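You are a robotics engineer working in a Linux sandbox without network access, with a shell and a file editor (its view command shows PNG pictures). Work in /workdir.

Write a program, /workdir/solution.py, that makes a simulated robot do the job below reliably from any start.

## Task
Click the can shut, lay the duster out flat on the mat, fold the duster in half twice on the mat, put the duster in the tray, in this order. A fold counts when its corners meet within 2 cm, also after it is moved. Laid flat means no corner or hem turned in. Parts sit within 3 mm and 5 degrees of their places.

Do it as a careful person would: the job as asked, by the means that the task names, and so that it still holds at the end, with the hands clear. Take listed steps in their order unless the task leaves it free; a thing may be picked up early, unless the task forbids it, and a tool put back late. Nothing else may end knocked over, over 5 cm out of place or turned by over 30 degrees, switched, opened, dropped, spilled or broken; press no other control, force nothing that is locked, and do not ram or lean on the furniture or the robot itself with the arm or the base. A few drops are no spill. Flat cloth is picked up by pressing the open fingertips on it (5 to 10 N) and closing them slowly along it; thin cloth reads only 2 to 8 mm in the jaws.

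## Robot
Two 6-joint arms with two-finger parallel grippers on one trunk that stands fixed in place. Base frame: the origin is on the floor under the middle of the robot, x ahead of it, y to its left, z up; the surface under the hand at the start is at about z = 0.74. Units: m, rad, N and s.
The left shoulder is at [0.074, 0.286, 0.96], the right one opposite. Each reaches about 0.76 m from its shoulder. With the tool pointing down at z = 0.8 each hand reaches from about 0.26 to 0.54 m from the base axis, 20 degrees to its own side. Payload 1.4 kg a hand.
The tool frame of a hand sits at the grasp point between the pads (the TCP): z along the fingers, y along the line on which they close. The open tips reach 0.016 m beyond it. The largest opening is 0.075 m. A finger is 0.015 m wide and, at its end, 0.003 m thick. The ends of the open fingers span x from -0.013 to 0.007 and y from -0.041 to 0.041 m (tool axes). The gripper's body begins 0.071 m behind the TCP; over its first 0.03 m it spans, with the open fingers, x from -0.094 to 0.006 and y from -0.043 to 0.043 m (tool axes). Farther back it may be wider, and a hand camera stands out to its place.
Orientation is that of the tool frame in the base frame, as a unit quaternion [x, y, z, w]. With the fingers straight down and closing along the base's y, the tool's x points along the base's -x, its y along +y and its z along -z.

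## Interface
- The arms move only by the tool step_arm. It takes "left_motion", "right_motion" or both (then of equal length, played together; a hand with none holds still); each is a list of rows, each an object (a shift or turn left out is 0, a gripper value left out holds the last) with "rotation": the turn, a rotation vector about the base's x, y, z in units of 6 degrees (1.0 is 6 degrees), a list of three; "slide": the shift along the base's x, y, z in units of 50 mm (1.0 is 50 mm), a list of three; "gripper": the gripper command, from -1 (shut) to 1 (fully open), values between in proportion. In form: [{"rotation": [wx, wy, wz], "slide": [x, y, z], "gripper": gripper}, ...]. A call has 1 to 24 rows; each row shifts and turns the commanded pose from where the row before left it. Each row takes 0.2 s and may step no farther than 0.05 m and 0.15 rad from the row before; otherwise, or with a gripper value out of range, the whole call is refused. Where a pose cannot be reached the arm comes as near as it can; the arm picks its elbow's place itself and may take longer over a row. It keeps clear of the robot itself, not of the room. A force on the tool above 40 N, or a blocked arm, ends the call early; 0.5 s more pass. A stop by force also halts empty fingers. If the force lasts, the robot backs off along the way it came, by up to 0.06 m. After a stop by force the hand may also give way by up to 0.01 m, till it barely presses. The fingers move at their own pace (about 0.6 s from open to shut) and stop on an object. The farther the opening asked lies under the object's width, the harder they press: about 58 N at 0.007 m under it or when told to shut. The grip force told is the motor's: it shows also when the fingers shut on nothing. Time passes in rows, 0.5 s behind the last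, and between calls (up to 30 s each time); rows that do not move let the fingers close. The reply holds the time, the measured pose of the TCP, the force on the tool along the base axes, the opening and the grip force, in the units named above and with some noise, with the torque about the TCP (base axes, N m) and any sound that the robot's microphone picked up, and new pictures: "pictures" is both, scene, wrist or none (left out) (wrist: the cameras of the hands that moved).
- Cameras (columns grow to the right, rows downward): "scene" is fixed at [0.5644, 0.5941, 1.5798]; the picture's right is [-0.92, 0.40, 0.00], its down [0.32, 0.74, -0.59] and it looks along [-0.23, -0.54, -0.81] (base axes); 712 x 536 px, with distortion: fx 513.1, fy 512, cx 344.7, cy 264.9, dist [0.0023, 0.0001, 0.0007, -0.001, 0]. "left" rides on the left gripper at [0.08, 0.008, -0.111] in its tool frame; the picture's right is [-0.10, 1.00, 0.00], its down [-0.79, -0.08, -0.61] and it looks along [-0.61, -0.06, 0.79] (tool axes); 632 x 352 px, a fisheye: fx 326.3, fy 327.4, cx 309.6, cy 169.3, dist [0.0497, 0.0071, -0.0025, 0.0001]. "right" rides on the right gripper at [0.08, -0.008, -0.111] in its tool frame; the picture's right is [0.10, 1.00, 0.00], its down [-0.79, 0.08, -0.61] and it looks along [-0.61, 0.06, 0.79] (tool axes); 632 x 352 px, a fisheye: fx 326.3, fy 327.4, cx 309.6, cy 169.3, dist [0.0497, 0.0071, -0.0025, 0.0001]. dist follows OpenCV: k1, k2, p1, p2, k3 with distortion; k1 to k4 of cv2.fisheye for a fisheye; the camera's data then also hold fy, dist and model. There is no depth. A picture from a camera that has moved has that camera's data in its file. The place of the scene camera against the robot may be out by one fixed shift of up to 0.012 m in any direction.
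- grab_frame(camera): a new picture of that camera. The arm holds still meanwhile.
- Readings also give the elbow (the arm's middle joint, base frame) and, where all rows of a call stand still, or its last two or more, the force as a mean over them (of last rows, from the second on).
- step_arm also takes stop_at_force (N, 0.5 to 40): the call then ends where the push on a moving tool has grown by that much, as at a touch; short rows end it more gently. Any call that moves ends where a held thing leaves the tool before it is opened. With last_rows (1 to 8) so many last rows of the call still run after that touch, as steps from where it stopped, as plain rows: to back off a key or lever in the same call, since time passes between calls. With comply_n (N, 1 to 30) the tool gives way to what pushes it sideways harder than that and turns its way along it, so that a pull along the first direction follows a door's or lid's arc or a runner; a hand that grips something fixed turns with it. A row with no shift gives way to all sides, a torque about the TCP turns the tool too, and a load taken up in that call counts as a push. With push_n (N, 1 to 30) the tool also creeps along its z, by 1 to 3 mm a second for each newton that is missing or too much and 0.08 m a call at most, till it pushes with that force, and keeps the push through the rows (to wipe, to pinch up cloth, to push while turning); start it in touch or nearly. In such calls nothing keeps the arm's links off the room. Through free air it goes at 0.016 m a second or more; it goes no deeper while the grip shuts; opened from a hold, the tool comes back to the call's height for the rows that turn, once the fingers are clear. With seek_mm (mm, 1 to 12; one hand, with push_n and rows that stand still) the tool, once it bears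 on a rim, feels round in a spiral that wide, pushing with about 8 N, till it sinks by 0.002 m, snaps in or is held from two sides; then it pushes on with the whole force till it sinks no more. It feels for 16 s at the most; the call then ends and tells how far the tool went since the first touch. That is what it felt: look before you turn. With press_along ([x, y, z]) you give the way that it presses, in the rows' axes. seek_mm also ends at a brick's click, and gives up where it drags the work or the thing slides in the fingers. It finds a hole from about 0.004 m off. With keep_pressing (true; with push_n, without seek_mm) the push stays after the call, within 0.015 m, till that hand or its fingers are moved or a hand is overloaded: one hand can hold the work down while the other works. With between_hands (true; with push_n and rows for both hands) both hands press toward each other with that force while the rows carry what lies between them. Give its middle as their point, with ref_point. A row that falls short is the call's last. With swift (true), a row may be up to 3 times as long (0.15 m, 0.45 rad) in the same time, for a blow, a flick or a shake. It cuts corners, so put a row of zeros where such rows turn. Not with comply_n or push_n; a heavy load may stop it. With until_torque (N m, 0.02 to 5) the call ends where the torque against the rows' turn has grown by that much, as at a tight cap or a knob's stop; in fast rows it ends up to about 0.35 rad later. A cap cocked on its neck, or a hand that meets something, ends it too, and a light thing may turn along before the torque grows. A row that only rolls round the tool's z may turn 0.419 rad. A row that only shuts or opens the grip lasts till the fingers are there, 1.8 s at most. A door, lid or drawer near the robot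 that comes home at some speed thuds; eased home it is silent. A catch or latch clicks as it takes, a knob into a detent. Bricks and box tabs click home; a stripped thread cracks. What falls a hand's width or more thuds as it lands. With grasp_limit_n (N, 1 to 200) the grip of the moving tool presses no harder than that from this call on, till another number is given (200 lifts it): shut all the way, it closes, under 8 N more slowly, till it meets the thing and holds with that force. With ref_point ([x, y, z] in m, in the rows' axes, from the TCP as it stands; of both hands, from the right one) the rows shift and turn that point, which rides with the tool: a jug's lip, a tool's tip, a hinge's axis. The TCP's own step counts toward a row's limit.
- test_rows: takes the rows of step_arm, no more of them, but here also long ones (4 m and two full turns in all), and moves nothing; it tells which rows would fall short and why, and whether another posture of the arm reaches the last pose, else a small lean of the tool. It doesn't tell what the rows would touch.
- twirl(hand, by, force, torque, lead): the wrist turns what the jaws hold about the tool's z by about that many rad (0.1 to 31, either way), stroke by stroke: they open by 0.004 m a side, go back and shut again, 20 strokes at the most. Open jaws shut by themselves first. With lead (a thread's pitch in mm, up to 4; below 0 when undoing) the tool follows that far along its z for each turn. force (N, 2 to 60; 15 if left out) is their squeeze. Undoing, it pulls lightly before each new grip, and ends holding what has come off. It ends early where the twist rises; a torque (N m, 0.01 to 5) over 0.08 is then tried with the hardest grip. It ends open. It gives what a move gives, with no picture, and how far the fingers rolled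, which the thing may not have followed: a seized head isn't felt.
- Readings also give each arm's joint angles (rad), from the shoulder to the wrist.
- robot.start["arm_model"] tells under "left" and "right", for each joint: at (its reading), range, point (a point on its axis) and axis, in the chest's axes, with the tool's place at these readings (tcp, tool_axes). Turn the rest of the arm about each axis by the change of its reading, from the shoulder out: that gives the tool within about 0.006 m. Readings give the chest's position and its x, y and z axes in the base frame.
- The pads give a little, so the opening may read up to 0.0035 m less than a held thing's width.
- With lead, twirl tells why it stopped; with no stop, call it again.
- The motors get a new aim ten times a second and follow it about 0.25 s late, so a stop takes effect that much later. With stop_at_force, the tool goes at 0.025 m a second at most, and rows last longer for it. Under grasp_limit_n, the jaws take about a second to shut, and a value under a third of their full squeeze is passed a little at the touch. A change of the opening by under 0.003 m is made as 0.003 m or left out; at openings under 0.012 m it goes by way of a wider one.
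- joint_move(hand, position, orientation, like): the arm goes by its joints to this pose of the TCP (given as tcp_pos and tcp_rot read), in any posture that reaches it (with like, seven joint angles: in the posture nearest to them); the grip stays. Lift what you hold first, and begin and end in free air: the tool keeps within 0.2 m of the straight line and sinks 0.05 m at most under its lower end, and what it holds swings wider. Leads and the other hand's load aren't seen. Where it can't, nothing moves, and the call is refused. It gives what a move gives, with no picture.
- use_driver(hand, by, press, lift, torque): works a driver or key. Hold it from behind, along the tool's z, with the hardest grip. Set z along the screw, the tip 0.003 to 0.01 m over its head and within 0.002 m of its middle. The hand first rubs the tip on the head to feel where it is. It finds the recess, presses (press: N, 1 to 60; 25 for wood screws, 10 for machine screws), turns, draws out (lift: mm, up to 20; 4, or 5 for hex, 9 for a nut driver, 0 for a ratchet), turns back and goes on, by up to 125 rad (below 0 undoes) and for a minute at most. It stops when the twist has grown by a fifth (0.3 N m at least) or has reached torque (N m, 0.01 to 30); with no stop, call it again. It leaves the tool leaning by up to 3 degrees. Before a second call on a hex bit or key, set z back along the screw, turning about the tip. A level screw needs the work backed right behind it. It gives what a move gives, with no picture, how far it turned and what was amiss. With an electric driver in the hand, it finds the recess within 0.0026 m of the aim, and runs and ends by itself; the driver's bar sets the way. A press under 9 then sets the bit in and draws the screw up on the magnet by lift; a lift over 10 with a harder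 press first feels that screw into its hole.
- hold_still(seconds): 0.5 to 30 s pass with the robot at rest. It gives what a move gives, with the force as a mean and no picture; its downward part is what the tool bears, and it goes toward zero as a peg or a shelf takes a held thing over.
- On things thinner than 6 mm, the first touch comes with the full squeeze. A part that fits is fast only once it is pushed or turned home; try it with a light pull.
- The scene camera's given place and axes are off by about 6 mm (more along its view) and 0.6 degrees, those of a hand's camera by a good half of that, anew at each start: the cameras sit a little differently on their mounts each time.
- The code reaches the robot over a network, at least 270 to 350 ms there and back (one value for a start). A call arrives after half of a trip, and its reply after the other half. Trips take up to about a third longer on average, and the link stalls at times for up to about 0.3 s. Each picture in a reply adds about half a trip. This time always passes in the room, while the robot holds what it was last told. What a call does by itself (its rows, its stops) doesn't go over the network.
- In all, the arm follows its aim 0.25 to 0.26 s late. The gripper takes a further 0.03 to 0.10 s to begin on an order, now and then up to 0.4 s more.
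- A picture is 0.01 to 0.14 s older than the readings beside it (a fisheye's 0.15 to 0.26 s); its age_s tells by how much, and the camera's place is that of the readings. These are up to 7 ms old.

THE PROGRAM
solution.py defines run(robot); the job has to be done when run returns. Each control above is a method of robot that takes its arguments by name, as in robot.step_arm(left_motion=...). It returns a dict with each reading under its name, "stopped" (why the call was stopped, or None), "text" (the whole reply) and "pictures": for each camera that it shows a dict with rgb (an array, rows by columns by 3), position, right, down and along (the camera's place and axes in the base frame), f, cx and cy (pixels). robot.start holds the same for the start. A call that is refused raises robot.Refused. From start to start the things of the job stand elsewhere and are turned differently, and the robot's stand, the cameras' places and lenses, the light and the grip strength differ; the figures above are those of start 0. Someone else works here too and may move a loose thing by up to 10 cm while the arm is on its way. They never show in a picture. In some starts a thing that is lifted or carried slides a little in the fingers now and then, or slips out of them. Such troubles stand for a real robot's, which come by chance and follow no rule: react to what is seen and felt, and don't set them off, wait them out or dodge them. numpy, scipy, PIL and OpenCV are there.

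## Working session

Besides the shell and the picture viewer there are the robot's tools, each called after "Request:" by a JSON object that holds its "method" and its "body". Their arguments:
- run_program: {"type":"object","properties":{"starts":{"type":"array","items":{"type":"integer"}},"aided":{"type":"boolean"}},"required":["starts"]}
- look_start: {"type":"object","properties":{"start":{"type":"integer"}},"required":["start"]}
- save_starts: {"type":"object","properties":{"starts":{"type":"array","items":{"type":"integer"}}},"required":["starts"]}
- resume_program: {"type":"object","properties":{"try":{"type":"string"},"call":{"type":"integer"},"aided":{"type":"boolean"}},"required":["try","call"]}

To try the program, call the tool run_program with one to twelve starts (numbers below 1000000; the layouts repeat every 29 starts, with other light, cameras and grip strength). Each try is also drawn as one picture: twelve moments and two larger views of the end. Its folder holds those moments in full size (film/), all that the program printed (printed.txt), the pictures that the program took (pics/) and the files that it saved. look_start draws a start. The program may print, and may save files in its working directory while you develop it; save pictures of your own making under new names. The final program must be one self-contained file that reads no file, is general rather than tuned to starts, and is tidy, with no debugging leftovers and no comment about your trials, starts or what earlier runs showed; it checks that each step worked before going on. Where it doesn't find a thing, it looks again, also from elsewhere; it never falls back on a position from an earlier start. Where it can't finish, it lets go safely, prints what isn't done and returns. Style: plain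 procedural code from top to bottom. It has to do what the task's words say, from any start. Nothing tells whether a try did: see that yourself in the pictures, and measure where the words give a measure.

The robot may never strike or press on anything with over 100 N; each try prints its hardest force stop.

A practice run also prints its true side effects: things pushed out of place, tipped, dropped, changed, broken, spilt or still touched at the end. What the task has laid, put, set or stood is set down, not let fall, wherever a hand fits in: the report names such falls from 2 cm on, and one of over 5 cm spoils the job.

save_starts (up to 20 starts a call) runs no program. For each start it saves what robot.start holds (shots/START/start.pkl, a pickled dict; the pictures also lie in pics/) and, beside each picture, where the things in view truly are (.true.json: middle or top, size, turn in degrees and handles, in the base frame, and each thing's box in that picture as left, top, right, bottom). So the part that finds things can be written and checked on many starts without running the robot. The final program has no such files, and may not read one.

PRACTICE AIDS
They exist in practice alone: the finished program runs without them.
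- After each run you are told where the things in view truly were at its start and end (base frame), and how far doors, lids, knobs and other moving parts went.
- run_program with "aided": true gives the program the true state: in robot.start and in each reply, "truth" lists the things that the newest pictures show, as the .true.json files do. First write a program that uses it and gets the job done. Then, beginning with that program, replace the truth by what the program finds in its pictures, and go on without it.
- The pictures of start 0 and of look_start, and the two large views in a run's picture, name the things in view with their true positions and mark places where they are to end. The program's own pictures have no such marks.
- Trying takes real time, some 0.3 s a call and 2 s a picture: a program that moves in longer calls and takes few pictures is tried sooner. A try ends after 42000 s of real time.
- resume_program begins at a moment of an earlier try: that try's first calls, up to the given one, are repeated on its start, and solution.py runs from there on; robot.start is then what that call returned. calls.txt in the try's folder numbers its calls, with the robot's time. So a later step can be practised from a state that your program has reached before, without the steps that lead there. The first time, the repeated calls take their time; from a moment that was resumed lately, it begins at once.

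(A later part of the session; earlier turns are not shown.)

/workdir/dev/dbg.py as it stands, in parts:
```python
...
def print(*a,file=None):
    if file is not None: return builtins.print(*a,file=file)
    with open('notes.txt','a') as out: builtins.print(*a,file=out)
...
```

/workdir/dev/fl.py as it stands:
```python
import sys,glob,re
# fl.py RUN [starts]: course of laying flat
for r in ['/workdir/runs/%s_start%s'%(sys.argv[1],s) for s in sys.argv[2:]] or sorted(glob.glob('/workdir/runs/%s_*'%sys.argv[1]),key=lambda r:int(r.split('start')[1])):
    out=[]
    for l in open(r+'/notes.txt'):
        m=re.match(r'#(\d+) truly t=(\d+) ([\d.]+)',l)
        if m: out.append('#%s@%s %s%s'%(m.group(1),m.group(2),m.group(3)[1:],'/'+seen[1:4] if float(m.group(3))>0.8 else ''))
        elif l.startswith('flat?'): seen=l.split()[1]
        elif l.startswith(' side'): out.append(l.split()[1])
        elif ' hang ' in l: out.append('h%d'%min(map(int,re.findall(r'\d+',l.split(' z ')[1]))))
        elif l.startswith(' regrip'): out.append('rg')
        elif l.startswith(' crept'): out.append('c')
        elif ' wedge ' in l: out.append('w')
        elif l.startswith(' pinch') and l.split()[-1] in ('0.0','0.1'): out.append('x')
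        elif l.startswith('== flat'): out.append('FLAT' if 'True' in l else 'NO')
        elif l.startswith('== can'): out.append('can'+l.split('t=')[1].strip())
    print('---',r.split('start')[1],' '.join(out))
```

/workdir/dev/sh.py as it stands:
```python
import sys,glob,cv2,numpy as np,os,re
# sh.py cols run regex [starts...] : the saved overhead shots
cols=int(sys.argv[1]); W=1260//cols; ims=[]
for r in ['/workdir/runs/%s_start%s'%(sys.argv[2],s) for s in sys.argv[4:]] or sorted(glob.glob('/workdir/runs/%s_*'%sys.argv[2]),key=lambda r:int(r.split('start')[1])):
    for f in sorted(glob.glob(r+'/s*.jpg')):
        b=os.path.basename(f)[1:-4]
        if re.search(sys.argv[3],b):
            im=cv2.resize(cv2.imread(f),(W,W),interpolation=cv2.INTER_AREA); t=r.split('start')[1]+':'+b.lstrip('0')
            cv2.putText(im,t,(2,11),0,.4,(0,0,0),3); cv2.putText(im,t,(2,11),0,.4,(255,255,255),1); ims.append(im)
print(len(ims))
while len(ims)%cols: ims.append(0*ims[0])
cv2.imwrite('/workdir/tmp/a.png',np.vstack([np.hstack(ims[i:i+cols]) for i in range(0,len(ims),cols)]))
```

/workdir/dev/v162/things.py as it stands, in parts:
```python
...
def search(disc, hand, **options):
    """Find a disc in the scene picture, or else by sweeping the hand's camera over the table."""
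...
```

```bash
cd /workdir/dev; python3 fl.py 168; python3 rel.py 168
```

```text
--- 212 can82 #1@111 .24 c h14 h12 rg c h14 h10 rg h10 w #8@437 .97/.94 s #9@463 .97/.96 #10@463 .97/.96 FLAT U0.45 #28@680 .49 U0.49 #29@707 .50 #30@786 .47 h25 h25 rg h18 rg h7 w NO
--- 213 can82 #1@127 .25 c h9 w #4@269 .79 N #5@341 .76 L #7@460 .97/.94 s #8@484 .98/.94 #9@484 .98/.94 FLAT U0.25 #38@728 .26 U0.45 #39@761 .44 #40@823 .78 N #41@894 .77 L #43@1015 .85/.84 s #44@1037 .87/.87 e2e3 #45@1074 .86/.85 NO NO
--- 214 can405 #1@449 .22 h18 h17 rg h9 h10 rg h8 w #8@841 .75 L #10@973 .96/.94 s #11@999 .96/.94 #12@999 .96/.94 FLAT
--- 215 can86 #1@115 .25 c h6 w #4@258 .96/.92 s #5@283 .99/.95 #6@283 .99/.95 FLAT U0.49 #25@506 .49 U0.49 #26@532 .52 U0.48 #27@556 .50 #28@640 .93/.89 s #29@664 .97/.92 s #30@690 .98/.94 #31@690 .98/.94 FLAT U0.50 #41@820 .51 U0.51 #42@846 .54 x #43@928 .90/.86 s #44@951 .94/.90 e0e2 #45@995 .93/.89 s #46@1020 .96/.92 e2 #47@1040 .95/.91 NO NO
--- 216 can82 #1@129 .24 c h8 w #4@280 .94/.92 s #5@302 .98/.94 #6@302 .98/.94 FLAT U0.25 #35@538 .27 U0.41 #36@575 .42 U0.42 #37@600 .43 #38@660 .33 h11 w #41@795 .43 h7 h8 rg h32 h29 rg h2 w NO
--- 217 can85 #1@117 .22 c h6 w #4@259 .91/.89 s #5@281 .96/.94 e2e3 #6@320 .95/.93 s #7@346 .99/.96 #8@346 .99/.96 FLAT U0.50 #26@559 .49 U0.49 #27@586 .51 #28@659 .79 N #29@739 .95/.92 s #30@763 .98/.96 #31@763 .98/.96 FLAT U0.53 #49@978 .49 U0.49 #50@1004 .51 NO
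--- 218 can213 #1@259 .25 c h8 w #4@410 .92/.91 s #5@433 .95/.93 s #6@456 .99/.95 #7@456 .99/.95 FLAT U0.49 #25@665 .48 U0.49 #26@691 .52 #27@772 .89/.87 s #28@793 .93/.90 e2 #29@812 .92/.89 s #30@838 .92/.89 NO #31@927 .86/.83 s #32@944 .86/.83 s #33@968 .86/.85 N #34@1048 .97/.95 #35@1048 .97/.95 FLAT
--- 219 can61 #1@111 .29 c h9 w #4@299 .91/.87 s #5@322 .95/.90 s #6@346 .97/.93 s #7@370 .98/.93 #8@370 .98/.93 FLAT U0.25 #37@618 .26 U0.20 #38@660 .22 #39@663 .22 h14 h15 rg c h15 h14 rg h17 h16 rg h21 h21 rg c NO
--- 220 can75 #1@106 .24 c h7 w #4@265 .97/.93 s #5@288 .99/.96 #6@288 .99/.96 FLAT U0.50 #24@500 .49 U0.48 #25@526 .51 #26@615 .46 h14 w #29@738 .76 L #31@854 .96/.93 s #32@877 .98/.95 #33@877 .98/.95 FLAT U0.46 #41@980 .47 U0.48 #42@1007 .51 NO
--- 221 can68 #1@116 .22 c h8 h7 rg c h8 w #6@352 .86/.83 s #7@376 .89/.85 s #8@402 .86/.82 L #10@535 .98/.95 #11@535 .98/.95 FLAT U0.25 #40@788 .27 U0.39 #41@821 .40 U0.41 #42@849 .40 #43@925 .67 L #45@1000 .57 h12 w NO
--- 222 can79 #1@106 .24 c h8 h8 rg h17 h16 rg c h15 h14 rg c h11 w #10@511 .47 h10 w #13@648 .92/.90 s #14@670 .89/.86 e2 #15@692 .89/.86 NO #16@774 .87/.84 e3 #17@793 .84/.82 s #18@818 .86/.84 NO #19@913 .88/.85 e2 #20@934 .86/.83 s #21@960 .89/.86 N #22@1035 .94/.90 s #23@1057 .95/.91 s #24@1082 .95/.92 s #25@1105 .97/.93 #26@1105 .97/.93 FLAT
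--- 223 can69 #1@99 .24 c h14 h13 rg x h0 #5@254 .27 c h16 h17 rg h2 w #10@515 .95/.92 s #11@540 .98/.94 e0 #12@566 .96/.93 s #13@591 .92/.89 N #14@682 .96/.92 s #15@706 .98/.94 #16@706 .98/.94 FLAT #23@846 .81/.77 L #25@968 .95/.91 s #26@992 .97/.94 #27@992 .97/.94 FLAT
--- 212 
  flat t=463|mr1/-3:3|ml2/-3:-5|mat R -19,3,3 L -6,6,4|R -12,0,4 g4|Fover 19/7|drawn 287/289 (-10,-1,5 -27,286,33 -21,284,25)|FL [[19, 34], [17, 26]]|Fover 5/9|drawn 287/289 (-10,-1,5 -27,286,33 -21,284,25)|FL [[19, 34], [17, 26]]|Fover 5/9|drawn 288/290 (-10,0,5 -27,287,32 -21,285,25)|FL [[19, 33], [17, 26]]|Fover 5/9|drawn 288/290 (-10,-1,5 -28,287,33 -22,285,25)|FL [[19, 34], [18, 26]]|Fover 5/10|drawn 288/290 (-10,0,5 -28,287,33 -23,285,25)|FL [[19, 34], [17, 26]]|
  flat False t=1139|home 409/409|Not done: lay t
--- 213 
  flat t=484|mr-3/1:-3|ml1/-0:2|mat R -3,15,14 L -7,4,1|R 2,16,16 g5|Fover 16/1|drawn 287/288 (1,15,15 -11,287,27 -8,287,22)|FL [[20, 33], [20, 28]]|Fover 1/1|Fo 2.4|Fbehind 0.00/1.00|free 10/15 (-2,7,10 -6,9,11 -2,10,12)|sq[152,156]|twice 10/15 (-3,7,10 -6,9,11 -3,9,11) g12 e93|sq[152,156]|o3.5|scoop 11/14|rim 5/7|sq[151,149]|trayl 6/7 (0,-1,6 1,0,7 -1,5,6) g8|The FORCED|
  flat False t=1164|home 343/343|Not done: lay t
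--- 214 
  flat t=999|mr-0/-14:-3|mr5/10:22|ml1/1:-2|mat R -43,24,-4 L -4,21,0|R -37,22,-5 g42|home 249/249|Not done: fold 
--- 215 
  flat t=283|mr-0/-0:2|ml4/1:-0|mat R -8,0,4 L -7,0,1|R -8,-1,4 g1|Fover 19/-0|drawn 289/289 (-7,-2,5 -12,287,19 -8,285,15)|FL [[23, 20], [21, 16]]|Fover 3/2|FMISS o 0.0|Fover 6/4|drawn 276/276 (-7,-1,4 -9,275,13 -8,273,8)|FL [[10, 14], [8, 9]]|Fover 4/4|drawn 277/277 (-7,-1,5 -9,276,13 -8,273,8)|FL [[12, 14], [9, 9]]|Fover 4/4|drawn 276/276 (-7,0,4 -10,276,13 -8,273,7)|FL [[11, 14], [8, 8]]|
  flat t=690|mr-3/-12:-10|mr6/10:11|ml-1/1:1|mat R -44,19,4 L -7,14,2|R -40,21,3 g44|
  flat False t=1120|home 403/404|Not done: lay t
--- 216 
  flat t=302|mr-0/4:4|ml-4/0:-2|mat R -7,1,0 L -7,0,8|R -4,-2,2 g2|Fover 20/1|drawn 288/289 (-3,0,2 -11,286,41 -7,288,28)|FL [[18, 44], [20, 31]]|Fover 1/3|Fo 2.1|Fbehind 0.00/1.00|free 15/16 (-3,-2,2 -7,13,1 -2,13,9)|sq[153,153]|twice 15/16 (-3,-2,2 -7,13,1 -2,13,9) g17|sq[153,153]|o4.1|scoop 15/16|rim 14/14|sq[154,152]|trayl 18/19 (0,-3,3 -4,12,2 -5,15,7) g17|The FORCED|
  flat False t=1168|home 398/398|Not done: lay t
--- 217 
  flat t=346|mr3/2:6|ml-0/0:1|mat R -7,0,0 L -9,-1,-10|R -8,1,-1 g2|Fover 14/4|drawn 285/285 (-8,1,-1 -15,281,12 -6,285,13)|FL [[14, 15], [18, 16]]|Fover 4/5|drawn 285/285 (-9,1,-1 -15,281,12 -6,285,13)|FL [[14, 15], [18, 16]]|Fover 4/6|drawn 285/285 (-9,1,-1 -16,281,12 -7,285,13)|FL [[14, 15], [18, 16]]|Fover 3/6|drawn 285/285 (-8,1,-1 -16,282,12 -7,285,13)|FL [[15, 15], [18, 16]]|Fover 3/6|drawn 285/285 (-8,1,-1 -16,282,12 -7,285,13)|FL [[15, 15], [18, 16]]|
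  flat t=763|mr-1/5:-0|ml2/1:3|mat R -6,8,1 L -11,-1,-5|R -9,9,0 g7|Fover 13/5|drawn 283/283 (-10,10,0 -16,283,10 -10,282,9)|FL [[16, 12], [15, 11]]|Fover 9/-1|drawn 289/290 (-11,10,0 -19,289,15 -13,289,14)|FL [[18, 17], [18, 16]]|Fover 8/-3|drawn 290/291 (-11,9,0 -25,289,29 -20,290,26)|FL [[13, 31], [14, 28]]|Fover 7/-6|drawn 290/292 (-11,9,0 -27,289,30 -21,290,27)|FL [[12, 32], [13, 29]]|Fover 7/-6|drawn 290/292 (-11,9,0 -28,289,31 -22,289,28)|FL [[11, 33], [11, 30]]|
  flat False t=1062|home 257/257|Not done: lay t
--- 218 
  flat t=456|mr0/2:-3|ml-4/3:-6|mat R -4,4,3 L 0,-6,20|R -4,4,2 g6 e1|Fover 15/4|drawn 292/293 (-4,4,1 -5,292,33 -6,287,12)|FL [[25, 37], [20, 16]]|Fover 3/6|drawn 292/293 (-4,4,1 -4,292,33 -5,287,12)|FL [[25, 37], [20, 16]]|Fover 4/6|drawn 292/293 (-4,3,1 -4,292,33 -5,287,12)|FL [[25, 37], [20, 16]]|Fover 3/6|drawn 292/293 (-4,3,1 -4,292,33 -5,287,12)|FL [[25, 37], [20, 16]]|Fover 4/6|drawn 292/293 (-5,3,1 -4,292,33 -5,287,12)|FL [[25, 37], [20, 16]]|
  flat t=1048|mr2/-2:9|ml4/-13:-6|ml3/-9:-0|mat R -7,0,8 L -19,-9,4|R -7,0,8 g1|Fover 20/5|drawn 290/290 (-5,0,8 -16,282,32 -8,290,19)|FL [[16, 33], [24, 20]]|Fover 2/6|Fo 2.3|Fbehind 0.00/1.00|free 15/19 (-5,-1,6 -13,9,12 -9,4,10)|sq[158,155]|twice 15/19 (-5,-1,6 -13,9,12 -9,4,10) g8|sq[159,155]|o4.1|scoop 15/19|rim 11/14|sq[153,151]|trayl 12/16 (0,-3,7 -10,5,12 -9,5,13) g11|home 13/17|The job is done
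--- 219 
  flat t=370|mr-1/-5:-2|ml1/1:-2|mat R -4,1,0 L -13,-4,15|R -2,1,1 g2|Fover 17/6|drawn 289/291 (-3,1,1 -6,289,36 -7,287,14)|FL [[22, 39], [20, 17]]|Fover 3/7|Fo 2.2|Fbehind 0.00/1.00|free 10/14 (-4,0,1 -8,7,-1 -4,6,13)|sq[155,155]|twice 10/14 (-4,0,1 -8,7,-1 -4,6,13) g11|sq[155,155]|o5.0|scoop 9/14|rim 2/10|sq[151,145]|trayl 5/8 (1,-2,1 -2,-1,2 -3,1,8) g4|The FORCED|
  flat False t=1126|home 91/91|Not done: lay t
--- 220 
  flat t=288|mr-2/1:3|ml-3/1:-4|mat R -6,0,2 L -8,-2,9|R -11,2,-2 g3|Fover 14/9|drawn 289/291 (-10,1,-2 -22,289,32 -17,287,19)|FL [[22, 38], [20, 25]]|Fover 4/11|drawn 290/292 (-10,1,-2 -22,290,32 -17,288,19)|FL [[22, 38], [20, 25]]|Fover 5/12|drawn 290/292 (-11,1,-2 -23,290,32 -18,288,19)|FL [[22, 38], [20, 25]]|Fover 5/11|drawn 291/293 (-10,2,-2 -23,291,32 -18,289,19)|FL [[22, 38], [20, 25]]|Fover 5/11|drawn 290/292 (-10,1,-2 -22,290,32 -17,288,19)|FL [[22, 38], [20, 25]]|
  flat t=877|mr-1/3:6|ml4/-2:1|mat R -10,4,14 L -8,-1,0|R -10,2,15 g26 e6|
  flat False t=1067|home 287/287|Not done: lay t
--- 221 
  flat t=535|mr2/-5:5|ml0/-1:-1|mat R -11,1,2 L -3,-4,1|R -48,-35,6 g1 e1|Fover 15/7|drawn 281/282 (-49,-36,3 -68,238,34 -64,245,32)|FL [[5, 35], [12, 33]]|Fover 1/11|Fo 2.3|Fbehind 0.00/1.00|free 64/64 (-45,-46,1 -48,-36,13 -45,-37,14)|sq[158,153]|twice 64/64 (-45,-46,1 -48,-36,13 -45,-37,14) g16|sq[158,154]|o3.6|scoop 62/62|rim 14/21|sq[150,148]|trayl 16/22 (-1,1,6 -1,13,14 1,16,16) g24|
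  flat False t=1116|home 322/322|Not done: lay t
--- 222 
  flat t=1105|mr-1/3:6|ml6/4:18|mat R -3,4,-1 L -24,18,13|R -4,5,-3 g7|Fover 18/1|drawn 293/294 (-4,5,-2 -6,293,27 -5,285,13)|FL [[28, 31], [20, 17]]|Fover 3/3|drawn 293/294 (-4,5,-2 -6,293,27 -5,285,13)|FL [[28, 31], [20, 17]]|Fover 4/3|drawn 293/294 (-4,5,-2 -6,293,27 -5,285,13)|FL [[28, 31], [20, 17]]|Fover 4/3|drawn 293/294 (-4,5,-2 -6,293,27 -5,285,13)|FL [[28, 31], [20, 17]]|Fover 5/3|drawn 293/294 (-4,5,-2 -6,293,27 -5,285,13)|FL [[28, 31], [20, 17]]|home 233/233|Not done: fold 
--- 223 
  flat t=706|mr-6/-13:-21|mr-5/-14:-22|mr-3/20:11|
  flat t=992|mr2/3:4|ml12/6:10|mat R -7,4,0 L -23,14,9|R -4,2,2 g5 e5|Fover 18/4|drawn 279/282 (-5,2,3 -17,279,43 6,270,33)|FL [[10, 44], [1, 34]]|Fover 0/3|Fo 2.4|Fbehind 0.00/1.00|free 30/31 (-4,1,1 -2,1,5 22,17,7)|sq[149,152]|twice 30/31 (-4,1,1 -2,1,5 22,17,7) g36 e10|twice 30/31 (-4,1,1 -1,3,5 21,19,5) g17|sq[149,151]|o3.1|scoop 31/31|rim 30/30|sq[151,147]|trayl 32/32 (-3,-2,2 -2,2,5 13,26,6) g12|home 33/33|The job is done
```

```bash
cd /workdir/dev; cat tw.py; python3 tw.py 168 twice; cp ../tmp/a.png ../tmp/b.png; python3 tw.py 168 tray; grep -E "tail|hang|regrip|crept|pinch|next" ../runs/168_start22[12]/notes.txt | head -14 | cut -c13-150;  grep -E "tail|hang|regrip|crept|pinch|next" ../runs/168_start222/notes.txt | head -8
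```

```text
import sys,glob,pickle,cv2,numpy as np
# tw.py RUN tag [starts]: close views of folded corners
exec(open('/workdir/solution.py').read().split('import time, pickle')[0])
ims=[]
for r in ['/workdir/runs/%s_start%s'%(sys.argv[1],s) for s in sys.argv[3:]] or sorted(glob.glob('/workdir/runs/%s_*'%sys.argv[1])):
    for f in sorted(glob.glob(r+'/p*_%s.pkl'%sys.argv[2]))[:1]:
        v,st,c,tip,inward=pickle.load(open(f,'rb')); S.update(st); im=v['rgb'][...,::-1].copy()
        for (u,w),col in zip(project(v,c),((0,0,0),(255,0,0),(255,0,255),(0,0,255))): cv2.circle(im,(int(u),int(w)),2,col,-1)
        im=cv2.resize(im[::-1,::-1][152:,170:494].copy(),(420,260)); cv2.putText(im,r.split('start')[1],(5,20),0,0.7,(255,255,255),2); ims.append(im)
ims+=[0*ims[0]]*(-len(ims)%3); cv2.imwrite('/workdir/tmp/a.png',np.vstack([np.hstack(ims[i:i+3]) for i in range(0,len(ims),3)]))
start221/notes.txt: crept 2 0.0018
start221/notes.txt:#2 hang 0.16 [25, 22, 15, 12, 4, 36] z [18 44 21  8]
start221/notes.txt: tail (array([0.287, 0.177]), 104, (0.04, 0.0), 0.256)
start221/notes.txt:#3 hang 0.16 [27, 24, 16, 17, 4, 36] z [18 44 20  7]
start221/notes.txt: regrip (array([0.274, 0.02 ]), 89, (0.08, 0.04))
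start221/notes.txt: crept 2 0.0016
start221/notes.txt:#4 hang 0.17 [12, 18, 21, 25, 6, 35] z [17  8 21 42]
start221/notes.txt: tail (array([0.442, 0.195]), 80, (0.12, 0.12), 0.273)
start221/notes.txt: pinch left <genexpr> w 40 roll -1.6/-1.3 lean 0 off 1 0 z 0.7 up 17 o 2.2
start221/notes.txt: next (array([0.392, 0.166]), 92, (0.2, 0.16), 0.254)
start221/notes.txt: pinch left take_corner w 58 roll 0.0/0.0 lean -0 off -4 -1 z -1.3 up 21 o 2.2
start221/notes.txt: pinch right take_corner w 58 roll 0.0/0.1 lean -0 off -3 1 z 1.2 up 20 o 2.2
start221/notes.txt: pinch left take_corner w 58 roll 0.0/-0.1 lean -0 off -1 -0 z -0.6 up 26 o 2.0
start221/notes.txt: pinch right take_side w 46 roll 0.0/-0.0 lean -0 off -1 0 z 0.6 up 18 o 2.1
 crept 3 0.0015
#2 hang 0.14 [25, 22, 14, 14, 7, 35] z [18 43 21  8]
 tail (array([0.365, 0.096]), 180, (0, 0), 0.265)
#3 hang 0.16 [25, 22, 16, 17, 5, 36] z [18 43 21  8]
 regrip (array([0.338, 0.061]), 93, (0.06, 0.08))
 pinch right take_corner w 58 roll 0.0/0.3 lean -0 off -1 2 z -0.3 up 13 o 2.7
#4 hang 0.13 [24, 3, 21, 9, 21, 24] z [34 17 19 38]
 tail (array([0.345, 0.07 ]), 87, (0.04, 0.025), 0.237)
```

View /workdir/tmp/b.png

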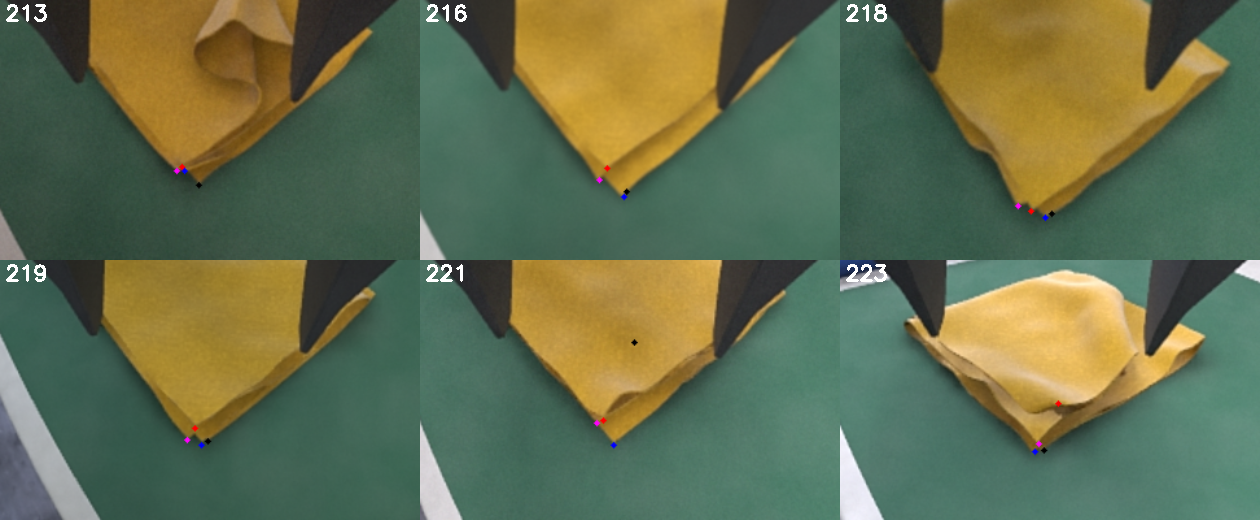

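View /workdir/tmp/a.png

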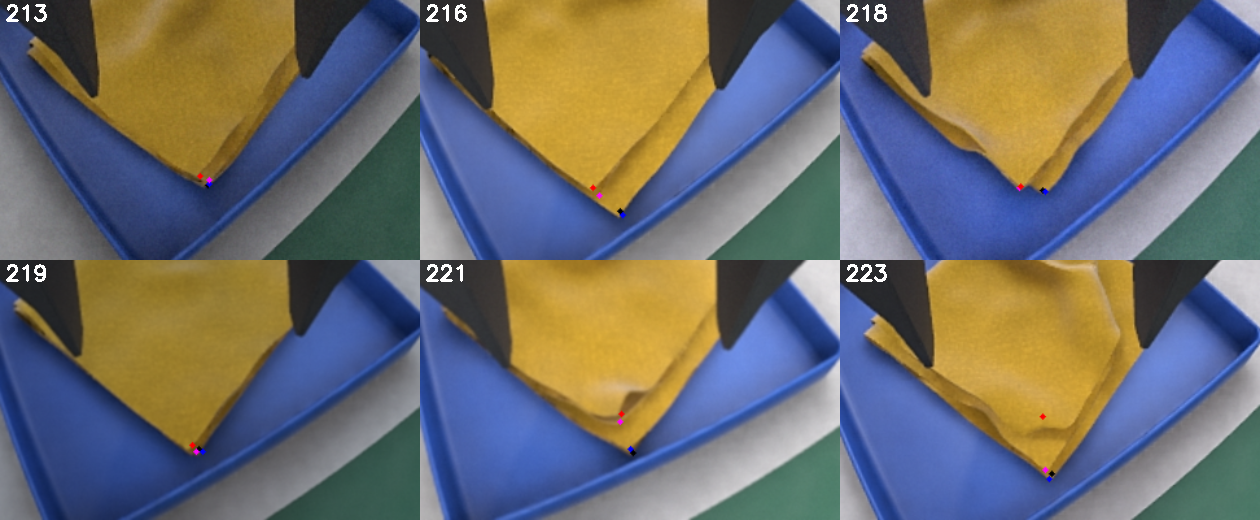

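```bash
cd /workdir/dev; cat > tl.py <<'EOF'
import sys,glob,re,numpy as np
rows=[]
for run in sys.argv[1:]:
  for r in sorted(glob.glob('/workdir/runs/%s_*'%run)):
    L=open(r+'/notes.txt').read().split('\n')
    for i,l in enumerate(L):
        if l.startswith(' tail (') and ' hang ' in L[i-1]:
            d=eval(re.search(r'\[.*?\]',L[i-1]).group(0)); z=list(map(int,re.findall(r'-?\d+',L[i-1].split(' z ')[1])))
            dist=float(l.rstrip(')').split()[-1]); res='-'
            for m in L[i+1:]:
                if ' hang ' in m: break
                if ' wedge ' in m: res='w'
                if 'truly t=' in m: res=m.split()[3][1:]; break
            rows.append((dist,max(d[4:]),max(z),res))
for lo in np.arange(0.22,0.35,0.01): print('%.2f'%lo,' '.join('%d/%d:%s'%r[1:] for r in sorted(rows) if lo<=r[0]<lo+0.01))
EOF
python3 tl.py 141 144 151 159 160 161 162 163 168; python3 sh.py 6 168 'free|trayl' 213 216 218 219 221 223; cp ../tmp/a.png ../tmp/b.png;  python3 sh.py 6 163 'truly$|trayl'; grep -vE "^#|flat|side|pinch|tail|crept|regrip|next|ends" ../runs/168_start214/notes.txt | head -30 | cut -c1-150; awk '$1<405' ../runs/168_start214/log.txt | grep -iE "stop|click|thud|shut" | cut -c1-170 | head -30
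```

```text
0.22 24/45:- 27/41:- 23/37:- 26/40:- 21/31:w 31/44:- 25/39:- 31/43:- 35/46:-
0.23 34/42:- 25/39:- 27/43:- 31/40:- 35/44:- 22/34:- 26/42:- 31/46:- 30/41:- 15/43:- 29/43:- 24/38:- 30/40:- 31/42:- 31/44:- 32/43:- 30/44:-
0.24 25/40:w 22/42:w 28/10:- 29/42:w 29/43:- 34/43:- 34/44:- 27/42:-
0.25 31/42:- 37/45:- 38/15:- 23/35:- 31/41:- 33/42:- 36/42:- 37/43:- 29/43:- 23/38:- 31/43:- 33/42:- 34/43:- 36/44:- 29/44:- 35/41:- 32/45:- 33/40:- 31/41:- 36/41:-
0.26 30/39:- 36/43:- 30/42:- 37/44:w 32/43:.84 33/43:- 30/45:- 35/42:- 35/43:- 35/42:- 31/43:- 39/42:.95 28/41:w 28/42:w
0.27 28/41:.76 29/39:.47 34/42:.75 31/41:.49 35/42:.86 27/40:.87 33/41:.95 33/43:w 34/44:w 33/43:.87 34/43:.79 31/38:.94 33/42:.93 36/42:.41 36/44:.95
0.28 33/42:.91 35/41:w 36/44:.57 25/42:.96 37/45:w 36/41:.40 33/42:w 23/41:w 30/40:w 30/44:.85 33/42:.73 35/44:.89 36/43:.97 29/42:w 32/41:.92 36/42:w 36/44:.49 31/42:.96 35/42:.96
0.29 31/41:.89 37/44:.92 38/43:.84 34/43:.89 33/43:.89 35/44:w 34/42:w 36/43:.91 36/44:.92 38/43:.94 31/42:w 32/43:.45 35/43:.92 36/43:.91 35/42:.59 37/43:.81 37/43:w 28/38:w 37/43:.73
0.30 35/43:.46 36/44:.97 32/42:w 34/40:.95 36/41:.95 31/40:.43 32/42:.78 35/42:.69 35/43:.95 40/45:.97 31/44:.70 34/43:.97 35/44:.95 37/42:.90 38/43:.94 34/43:.85 38/44:.83 39/39:.95 36/44:.64
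0.31 36/43:.95 39/43:.95 35/39:.98 36/42:.97 33/40:.51 36/43:.98 34/40:- 35/43:.91 35/43:.81 36/41:w 35/43:.37 35/43:.97 37/42:w 36/42:.94 36/43:.94 36/43:.96 37/45:.84 38/43:.98 36/43:.95
0.32 40/42:w 36/43:.94 36/43:w 35/42:.91 36/42:.94 36/43:.41 36/43:.89 38/43:.96 36/42:.95 39/43:.86 34/42:.97 35/43:.92 35/43:w 36/43:.93 37/43:.93 39/42:.97
0.33 36/44:.92 37/45:.98 38/42:.95 38/44:.97 36/41:w 37/44:.86 36/43:.94 36/42:.95 38/44:.96 38/45:.94 38/45:.97 37/40:.96 38/43:- 35/43:.93 36/42:.89 37/42:.97 38/41:.94 37/43:.93 37/43:.95
0.34 36/42:.96 38/44:.92 36/43:.97 40/42:w 40/47:.96 38/44:.91 40/41:w
12
20
can [ 0.379 -0.147] 0.7101957201957703 [0.004 0.002]
86 seek r p[ 0.381 -0.148  0.772] aim[ 0.377 -0.15   0.755] f[-3.7, -0.8, 8.1] o0.0577 
askew 0.00 [0.005 0.001]
103 press r p[ 0.38  -0.146  0.785] aim[ 0.374 -0.144  0.724] f[-2.5, -0.4, 29.8] o0.0199 
120 press r p[ 0.389 -0.142  0.782] aim[ 0.382 -0.14   0.722] f[-2.4, -0.2, 28.6] o0.0199 
can [ 0.379 -0.145] 0.7056674361228943 [0.002 0.001]
207 seek r p[ 0.386 -0.14   0.774] aim[ 0.369 -0.143  0.759] f[-1.2, -2.4, 8.2] o0.0574 
askew 0.15 [0.008 0.003]
can [ 0.38  -0.145] 0.6871401071548462 [0.003 0.002]
can [ 0.38  -0.146] 0.7087382674217224 [0.004 0.002]
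356 seek r p[ 0.376 -0.151  0.777] aim[ 0.376 -0.147  0.76 ] f[-4.0, -2.3, 9.8] o0.0574 
can [ 0.378 -0.145] 0.6836914420127869 [0.006 0.003]
386 seek r p[ 0.374 -0.149  0.769] aim[ 0.373 -0.154  0.753] f[2.0, 3.9, 10.5] o0.0574 
askew 0.00 [0.001 0.   ]
400 press r p[ 0.374 -0.145  0.78 ] aim[ 0.381 -0.139  0.738] f[-1.7, -2.0, 20.2] o0.0199 
== can t=405
== tray t=443
 faults [ 40.257 -45.359 100.882 -57.773]
 middle r got -0 surplus -14:-3
 middle r got 5 surplus 10:22
 middle l got 1 surplus 1:-2
 gap 42 e0
Not done: fold the duster in half twice, put the duster in the tray.
230 put_lid_down<close_can r [ 483 -291   10] d[0 0 0] y1 p-3 r1.1 f[-2  0  2] o57.4 STOP stopped in row 6 (right hand): the force on the tool changed by as much as was a
286 seat_lid<close_can r [ 388 -142   34] d[0 0 0] y26 p3 r0.5 f[-1  1  4] o57.4 STOP stopped in row 8 (right hand): it sank and bears again, or is held from two sides; t
```

View /workdir/tmp/b.png

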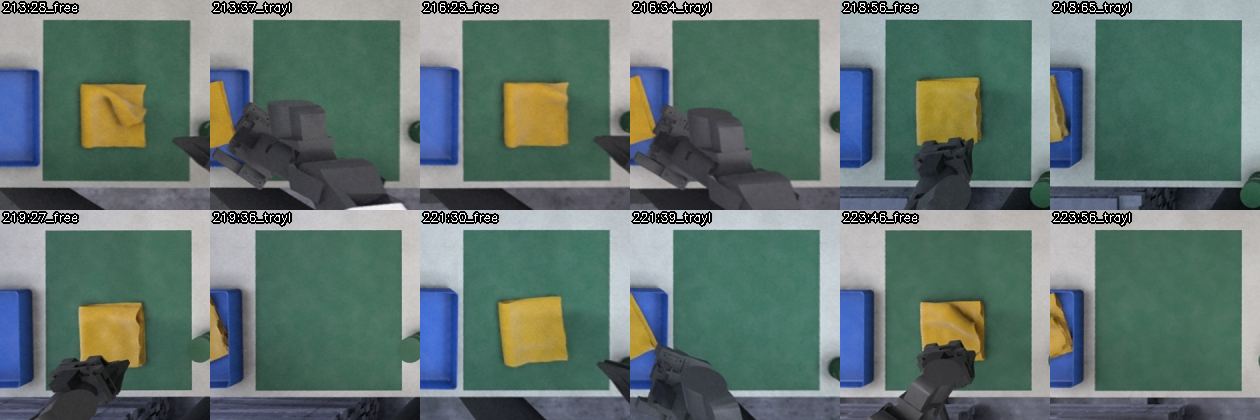

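```bash
cd /workdir/dev; cat can.py; awk '$1>60 && $1<215' ../runs/168_start214/log.txt | cut -c1-130 | grep -v "settle\|travel" | head -50
```

```text
# ---------------------------------------------------------------- the can

def stance(hand, places, width, posts, leans=(0, -5, 5, -10, 10, -15, 15, 20)):
    """The turn at each of these places, and one lean for all, that is easy to reach and clear of the posts."""
    def best_turn(p, lean):
        outward = heading(p - shoulder(hand))
        return min((abs(off) / 90 + 30 * max(0, 0.2 - margin(hand, p, tool(outward + off, lean)))
                    + 150 * max(0, 0.025 - clearance(hand_points(p, tool(outward + off, lean), width), posts)), outward + off)
                   for off in range(-90, 91, 15))

    options = {lean: [best_turn(p, lean) for p in places] for lean in leans}
    lean = min(leans, key=lambda lean: abs(lean) / 20 + sum(cost for cost, _ in options[lean]))
    return [tool(yaw, lean) for _, yaw in options[lean]], lean


def upside_down(view, lid, level):
    """Whether a lid shows the dark inside of its far wall."""
    away = heading(lid - camera_pose(view)[0][:2])
    arcs = [[above(lid + radius * direction(away + a), level) for a in range(-60, 61, 5)] for radius in np.arange(0.016, 0.0286, 0.001)]
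    shade = sample(view["log"], project(view, arcs).reshape(len(arcs), -1, 2))[..., 1].mean(1)
    return min(shade[0], shade[-1]) - shade.min() > 0.3


def take_lid(hand, lid, level, can):
    """Grip the lid, which lies at this height; gives the hand's lean, or None."""
    places, posts = [above(lid, level + 0.002), above(can, 0.032)], np.zeros((0, 3))
    for distance, reach in ((0.12, 0.13), (0.04, 0.025)):
        (R, _), lean = stance(hand, places, OPEN, posts)
        travel({hand: (places[0] - distance * R[:, 2], R)}, 0.1, {hand: OPEN}, pictures="wrist")
        view = hand_view(hand)
        lid, score = find_disc(view, LID, lid, reach, level + LID["height"])
        if score < 0.35:
            return None
        places[0] = above(lid, level + 0.002)
        if level == 0:
            posts = clutter(view, lid, 0.12)
    S["upside_down"] = upside_down(view, lid, level + LID["height"])
    spot = places[0] + 0.004 * R[:, 0] * [1, 1, 0]
    if lower(hand, spot, R):
        S["lid_level"] = height(hand) - level
        grip([hand], [0], grasp_limit_n=24)
    return lean if 0.05 < opening(hand) < 0.064 else None


def roomiest(hand, places, level, lean, posts):
    """The pose with this lean, at one of these places, that is freest of the posts and of the arm's limits."""
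    def room(choice):
        reach = margin(hand, *choice) / 6
        return reach if reach < 0.01 else min(reach, clearance(hand_points(*choice, OPEN), posts))

    return max(((above(xy, level), tool(yaw, lean)) for xy in places for yaw in range(-105, 166, 15)), key=room)


def turn_lid_over(hand, can, lean, posts):
    """Rest the lid on the can, take it anew leaning far back, and set it down on its edge leaning forward, so that it tips over."""
    others = posts[np.linalg.norm(posts[:, :2] - can, axis=1) > 0.075]
    places = [(x, S["mat"][1] - y) for x in (0.28, 0.32, 0.36, 0.4) for y in np.arange(0.22, 0.5, 0.03)]
    for (p, R), width in ((roomiest(hand, [can], 0.04, lean, others), OPEN), (roomiest(hand, [can], 0.045, -54, others), 0),
                          (roomiest(hand, places, 0.028, 60, np.vstack([posts, ring(can, 0.03, 0.04)])), OPEN)):
        if not (travel({hand: (p + 0.04 * UP, R)}) and lower(hand, p, R)):
            return
        grip([hand], [width] * 2, grasp_limit_n=24)
        film(hand, "over") #dbg


def seat_lid(hand, can, lean):
    """Carry the lid to the can and feel it down over the rim; gives the can's place, or None."""
    aside, level, width = 0.075, 0.085, 6
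    for _ in range(6):
        (R,), _ = stance(hand, [above(can, 0.032)], 0.06, np.zeros((0, 3)), [lean])
        side = R[:, 1] * np.sign(R[:, 1] @ (S["lid_from"][0] - above(can, 0.04)))
        travel({hand: (above(can, 0.04) + aside * side - (level - 0.04) * R[:, 2] - 0.015 * R[:, 0], R)}, 0.085, pictures="wrist")
        view, tip = hand_view(hand), pose(hand)[0][:2]
        lid, rim = find_disc(view, LID, tip, 0.02, height(hand) + LID["height"] - S["lid_level"])
        if rim < 0.3 or opening(hand) < 0.05:
            return None
        seen, rim = find_disc(view, CAN, can, 0.13)
        print("can", seen, rim, lid - tip) #dbg
        ready = rim > 0.35 and length(seen - can) < 0.025 and aside > 0
        can, aside, level = (seen, 0.075, 0.085) if rim > 0.35 else (can, 0.075 - aside, 0.18)
        if ready:
            spot = tip + find_disc(view, CAN, can, 0.01)[0] - lid
            if not travel({hand: (above(spot, 0.056), R)}, 0.085) and opening(hand) < 0.05:
                return None
            settle({hand: (above(spot, 0.047), R)}, 0.0015, 4)
            grip([hand], [0] * 8, push_n=8, seek_mm=width, press_along=[0, 0, -1])
            show("seek", [hand]) #dbg
            if length(pose(hand)[0][:2] - spot) > 0.012:
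                return None
            if height(hand) - S["lid_level"] < 0.035 or width > 8:
                return can
            width += 2
    return None


def put_lid_down(hand):
    """Set a lid that is still in the hand back on the table, and open the hand."""
    if 0.045 < opening(hand) < 0.07:
        travel({hand: (S["lid_from"][0] + 0.02 * UP, S["lid_from"][1])}, 0.085)
        shift([hand], -0.025 * UP, 0.005, stop_at_force=5)
    grip([hand], [OPEN] * 2, grasp_limit_n=200)


def clicked():
    return "snap" in S["heard"] or "click" in S["heard"]


def press_lid(hand, can):
    """Press on the lid with the fingertips, unless wax shows beside it; gives where it lies, or None."""
    R = aim(hand)[1]
    move({hand: (above(can, 0.04) - 0.045 * R[:, 2], R)}, 0.02, rest=2, pictures="wrist")
    view, S["lid_top"] = hand_view(hand), 0.048
    lid, score = find_disc(view, LID, can, 0.025, 0.045)
    if score < 0.35:
        return None
    askew = colour(overhead(view, can, 0.019, CAN["height"], 0.001)[1], "wax").mean() > 0.08
    print("askew %.2f" % colour(overhead(view, can, 0.019, CAN["height"], 0.001)[1], "wax").mean(), lid - can) #dbg
    for off in (0.004, -0.006):
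        if clicked() or askew:
            break
        spot = lid + off * R[:2, 0]
        move({hand: (above(spot, 0.065), R)}, 0.02, {hand: 0.02}, rest=2)
        settle({hand: (above(spot, 0.056), R)})
        press([hand], 0.02, 7, push_n=12, press_along=[0, 0, -1])
        for force in (21, 30):
            if not (clicked() or S["reply"]["stopped"]):
                grip([hand], [0.02] * 8, push_n=force, press_along=[0, 0, -1])
        S["lid_top"] = height(hand)
        show("press", [hand]) #dbg
        move({hand: (above(aim(hand)[0], 0.09), R)}, 0.012, rest=1)
        travel({hand: aim(hand)}, 0.05)
    return lid


def close_can():
    """Put the lid on and press till it clicks. A lid that lies loose on the can goes back to the table, to be gripped level."""
    hand, level = "right", 0.0
    for _ in range(16):
        if level == 0:
            park()
            can = search(CAN, hand)
            if can is None and "lid_from" in S:
                can, level = S["can"], 0.036
            if can is None:
                continue
            lid, posts = can if level else search(LID, hand, beside=can), clutter(look(), can, 0.4)
            if lid is None:
                continue
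        lean, loose = take_lid(hand, lid, level, can), level > 0
        S["heard"], S["can"], level = "", can, 0.0
        if height(hand) < 0.02:
            S["lid_from"] = pose(hand)
        if lean is not None and S["upside_down"]:
            turn_lid_over(hand, can, lean, posts)
        can = None if lean is None or loose or S["upside_down"] else seat_lid(hand, can, lean)
        if can is None:
            put_lid_down(hand)
            continue
        grip([hand], [OPEN] * 2, grasp_limit_n=200)
        S["can"], lid = can, press_lid(hand, can)
        if clicked():
            return True
        if lid is not None:
            level = S["lid_top"] - LID["height"]
    return False


def slide_can():
    """Slide the shut can a little to the right if it stands too close to the mat for the duster."""
    hand = "right"
    for _ in range(3):
        goal = np.array([S["can"][0], S["mat"][1] - S["mat"][4] - 0.048])
        if S["can"][1] < goal[1] + 0.01:
            break
        if take_lid(hand, S["can"], 0.031, goal) is not None:
            place = above(goal, height(hand)), pose(hand)[1]
            shift([hand], place[0] - pose(hand)[0], 0.008)
            settle({hand: place}, 0.004, 1)
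            S["can"] = pose(hand)[0][:2]
        grip([hand], [OPEN] * 2, grasp_limit_n=200)
        shift([hand], 0.05 * UP, 0.02)
86 seat_lid<close_can r [ 381 -148   32] d[ -4  -1 -16] y25 p-0 r2.3 f[-4 -1  8] o57.7   the right tool went since the first touch
87 close_can<do_job r [ 383 -147   18] d[-6 -2 -3] y25 p-0 r2.3 f[-1  0  0] o74.5  
89 press_lid<close_can r [ 384 -146   75] d[-6 -2 -1] y25 p-1 r2.3 f[ 1  0 -1] o74.5  
91 press_lid<close_can r [ 386 -146   69] d[-5 -2 -4] y25 p-1 r2.1 f[1 1 2] o19.9  
98 press<press_lid r [ 381 -147   49] d[ -7   3 -25] y26 p1 r0.5 f[ 0 -1 11] o19.9  
100 press_lid<close_can r [ 381 -146   47] d[ -7   2 -43] y26 p1 r0.7 f[ 0 -1 21] o19.9  
103 press_lid<close_can r [ 380 -146   45] d[ -6   1 -61] y26 p1 r1.0 f[-2  0 30] o19.9  
106 press_lid<close_can r [ 381 -147   96] d[-7  2 -1] y25 p-1 r1.2 f[-1  0 -1] o19.9  
109 press_lid<close_can r [ 396 -144   67] d[-6  1 -2] y26 p-1 r1.2 f[-2  0  0] o19.9  
115 press<press_lid r [ 389 -142   45] d[ -7   3 -25] y25 p1 r0.2 f[ 0  0 11] o19.9  
117 press_lid<close_can r [ 389 -142   44] d[ -7   2 -43] y25 p1 r0.2 f[-1 -1 20] o19.9  
120 press_lid<close_can r [ 389 -142   42] d[ -7   2 -60] y25 p1 r0.2 f[-2  0 29] o19.9  
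123 press_lid<close_can r [ 389 -143   95] d[-7  3 -1] y25 p-1 r1.0 f[ 1  1 -2] o19.9  
132 lower<take_lid r [ 385 -148   57] d[-6  2 -5] y26 p-2 r0.8 f[0 0 0] o75.0  
136 lower<take_lid r [ 378 -146   35] d[-8  3 -3] y26 p1 r-0.5 f[1 0 1] o75.0  
140 take_lid<close_can r [ 380 -145   33] d[-8  3 -4] y25 p0 r0.1 f[-4 -2  1] o57.4  
145 put_lid_down<close_can r [ 490 -276    5] d[-8  7 -8] y4 p-2 r1.0 f[-1 -1  2] o57.4  
146 put_lid_down<close_can r [ 491 -275    2] d[-9  6 -5] y4 p-1 r1.2 f[0 0 1] o75.0  
152 look<search r [ 194 -452  234] d[-8  4 -4] y-34 p-2 r0.5 f[-2  2 -1] o75.0  
155 look<search r [ 228 -414  233] d[-8  4 -3] y-20 p-2 r0.5 f[-1  0 -1] o75.0  
158 look<search r [ 194 -453  233] d[-8  5 -3] y-34 p-2 r0.6 f[ 0  1 -1] o75.0  
160 look<search r [ 227 -414  233] d[-7  4 -3] y-20 p-2 r0.5 f[-2  0 -1] o75.0  
162 look<close_can r [ 193 -453  234] d[-7  6 -4] y-34 p-2 r0.7 f[ 0  1 -2] o75.0  
165 look<close_can r [ 227 -415  233] d[-7  5 -3] y-20 p-2 r0.6 f[-2  1 -2] o75.0  
173 lower<take_lid r [ 496 -283   24] d[-7  0 -2] y2 p-2 r0.9 f[1 0 1] o75.0  
176 lower<take_lid r [ 490 -283    6] d[-9  1 -5] y3 p1 r0.1 f[0 1 2] o75.0  
179 take_lid<close_can r [ 489 -283    1] d[-9  1 -4] y2 p-0 r-0.0 f[-3  0  0] o57.4  
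207 seat_lid<close_can r [ 386 -140   34] d[-16  -3 -15] y25 p6 r-0.9 f[-1 -2  8] o57.4   the right tool went since the first touc
209 close_can<do_job r [ 377 -145   21] d[-7  2 -2] y26 p3 r-0.9 f[ 0 -1  1] o75.0  
211 press_lid<close_can r [ 374 -150   75] d[ 3  5 -1] y26 p0 r-1.0 f[ 0  1 -2] o75.0  
```

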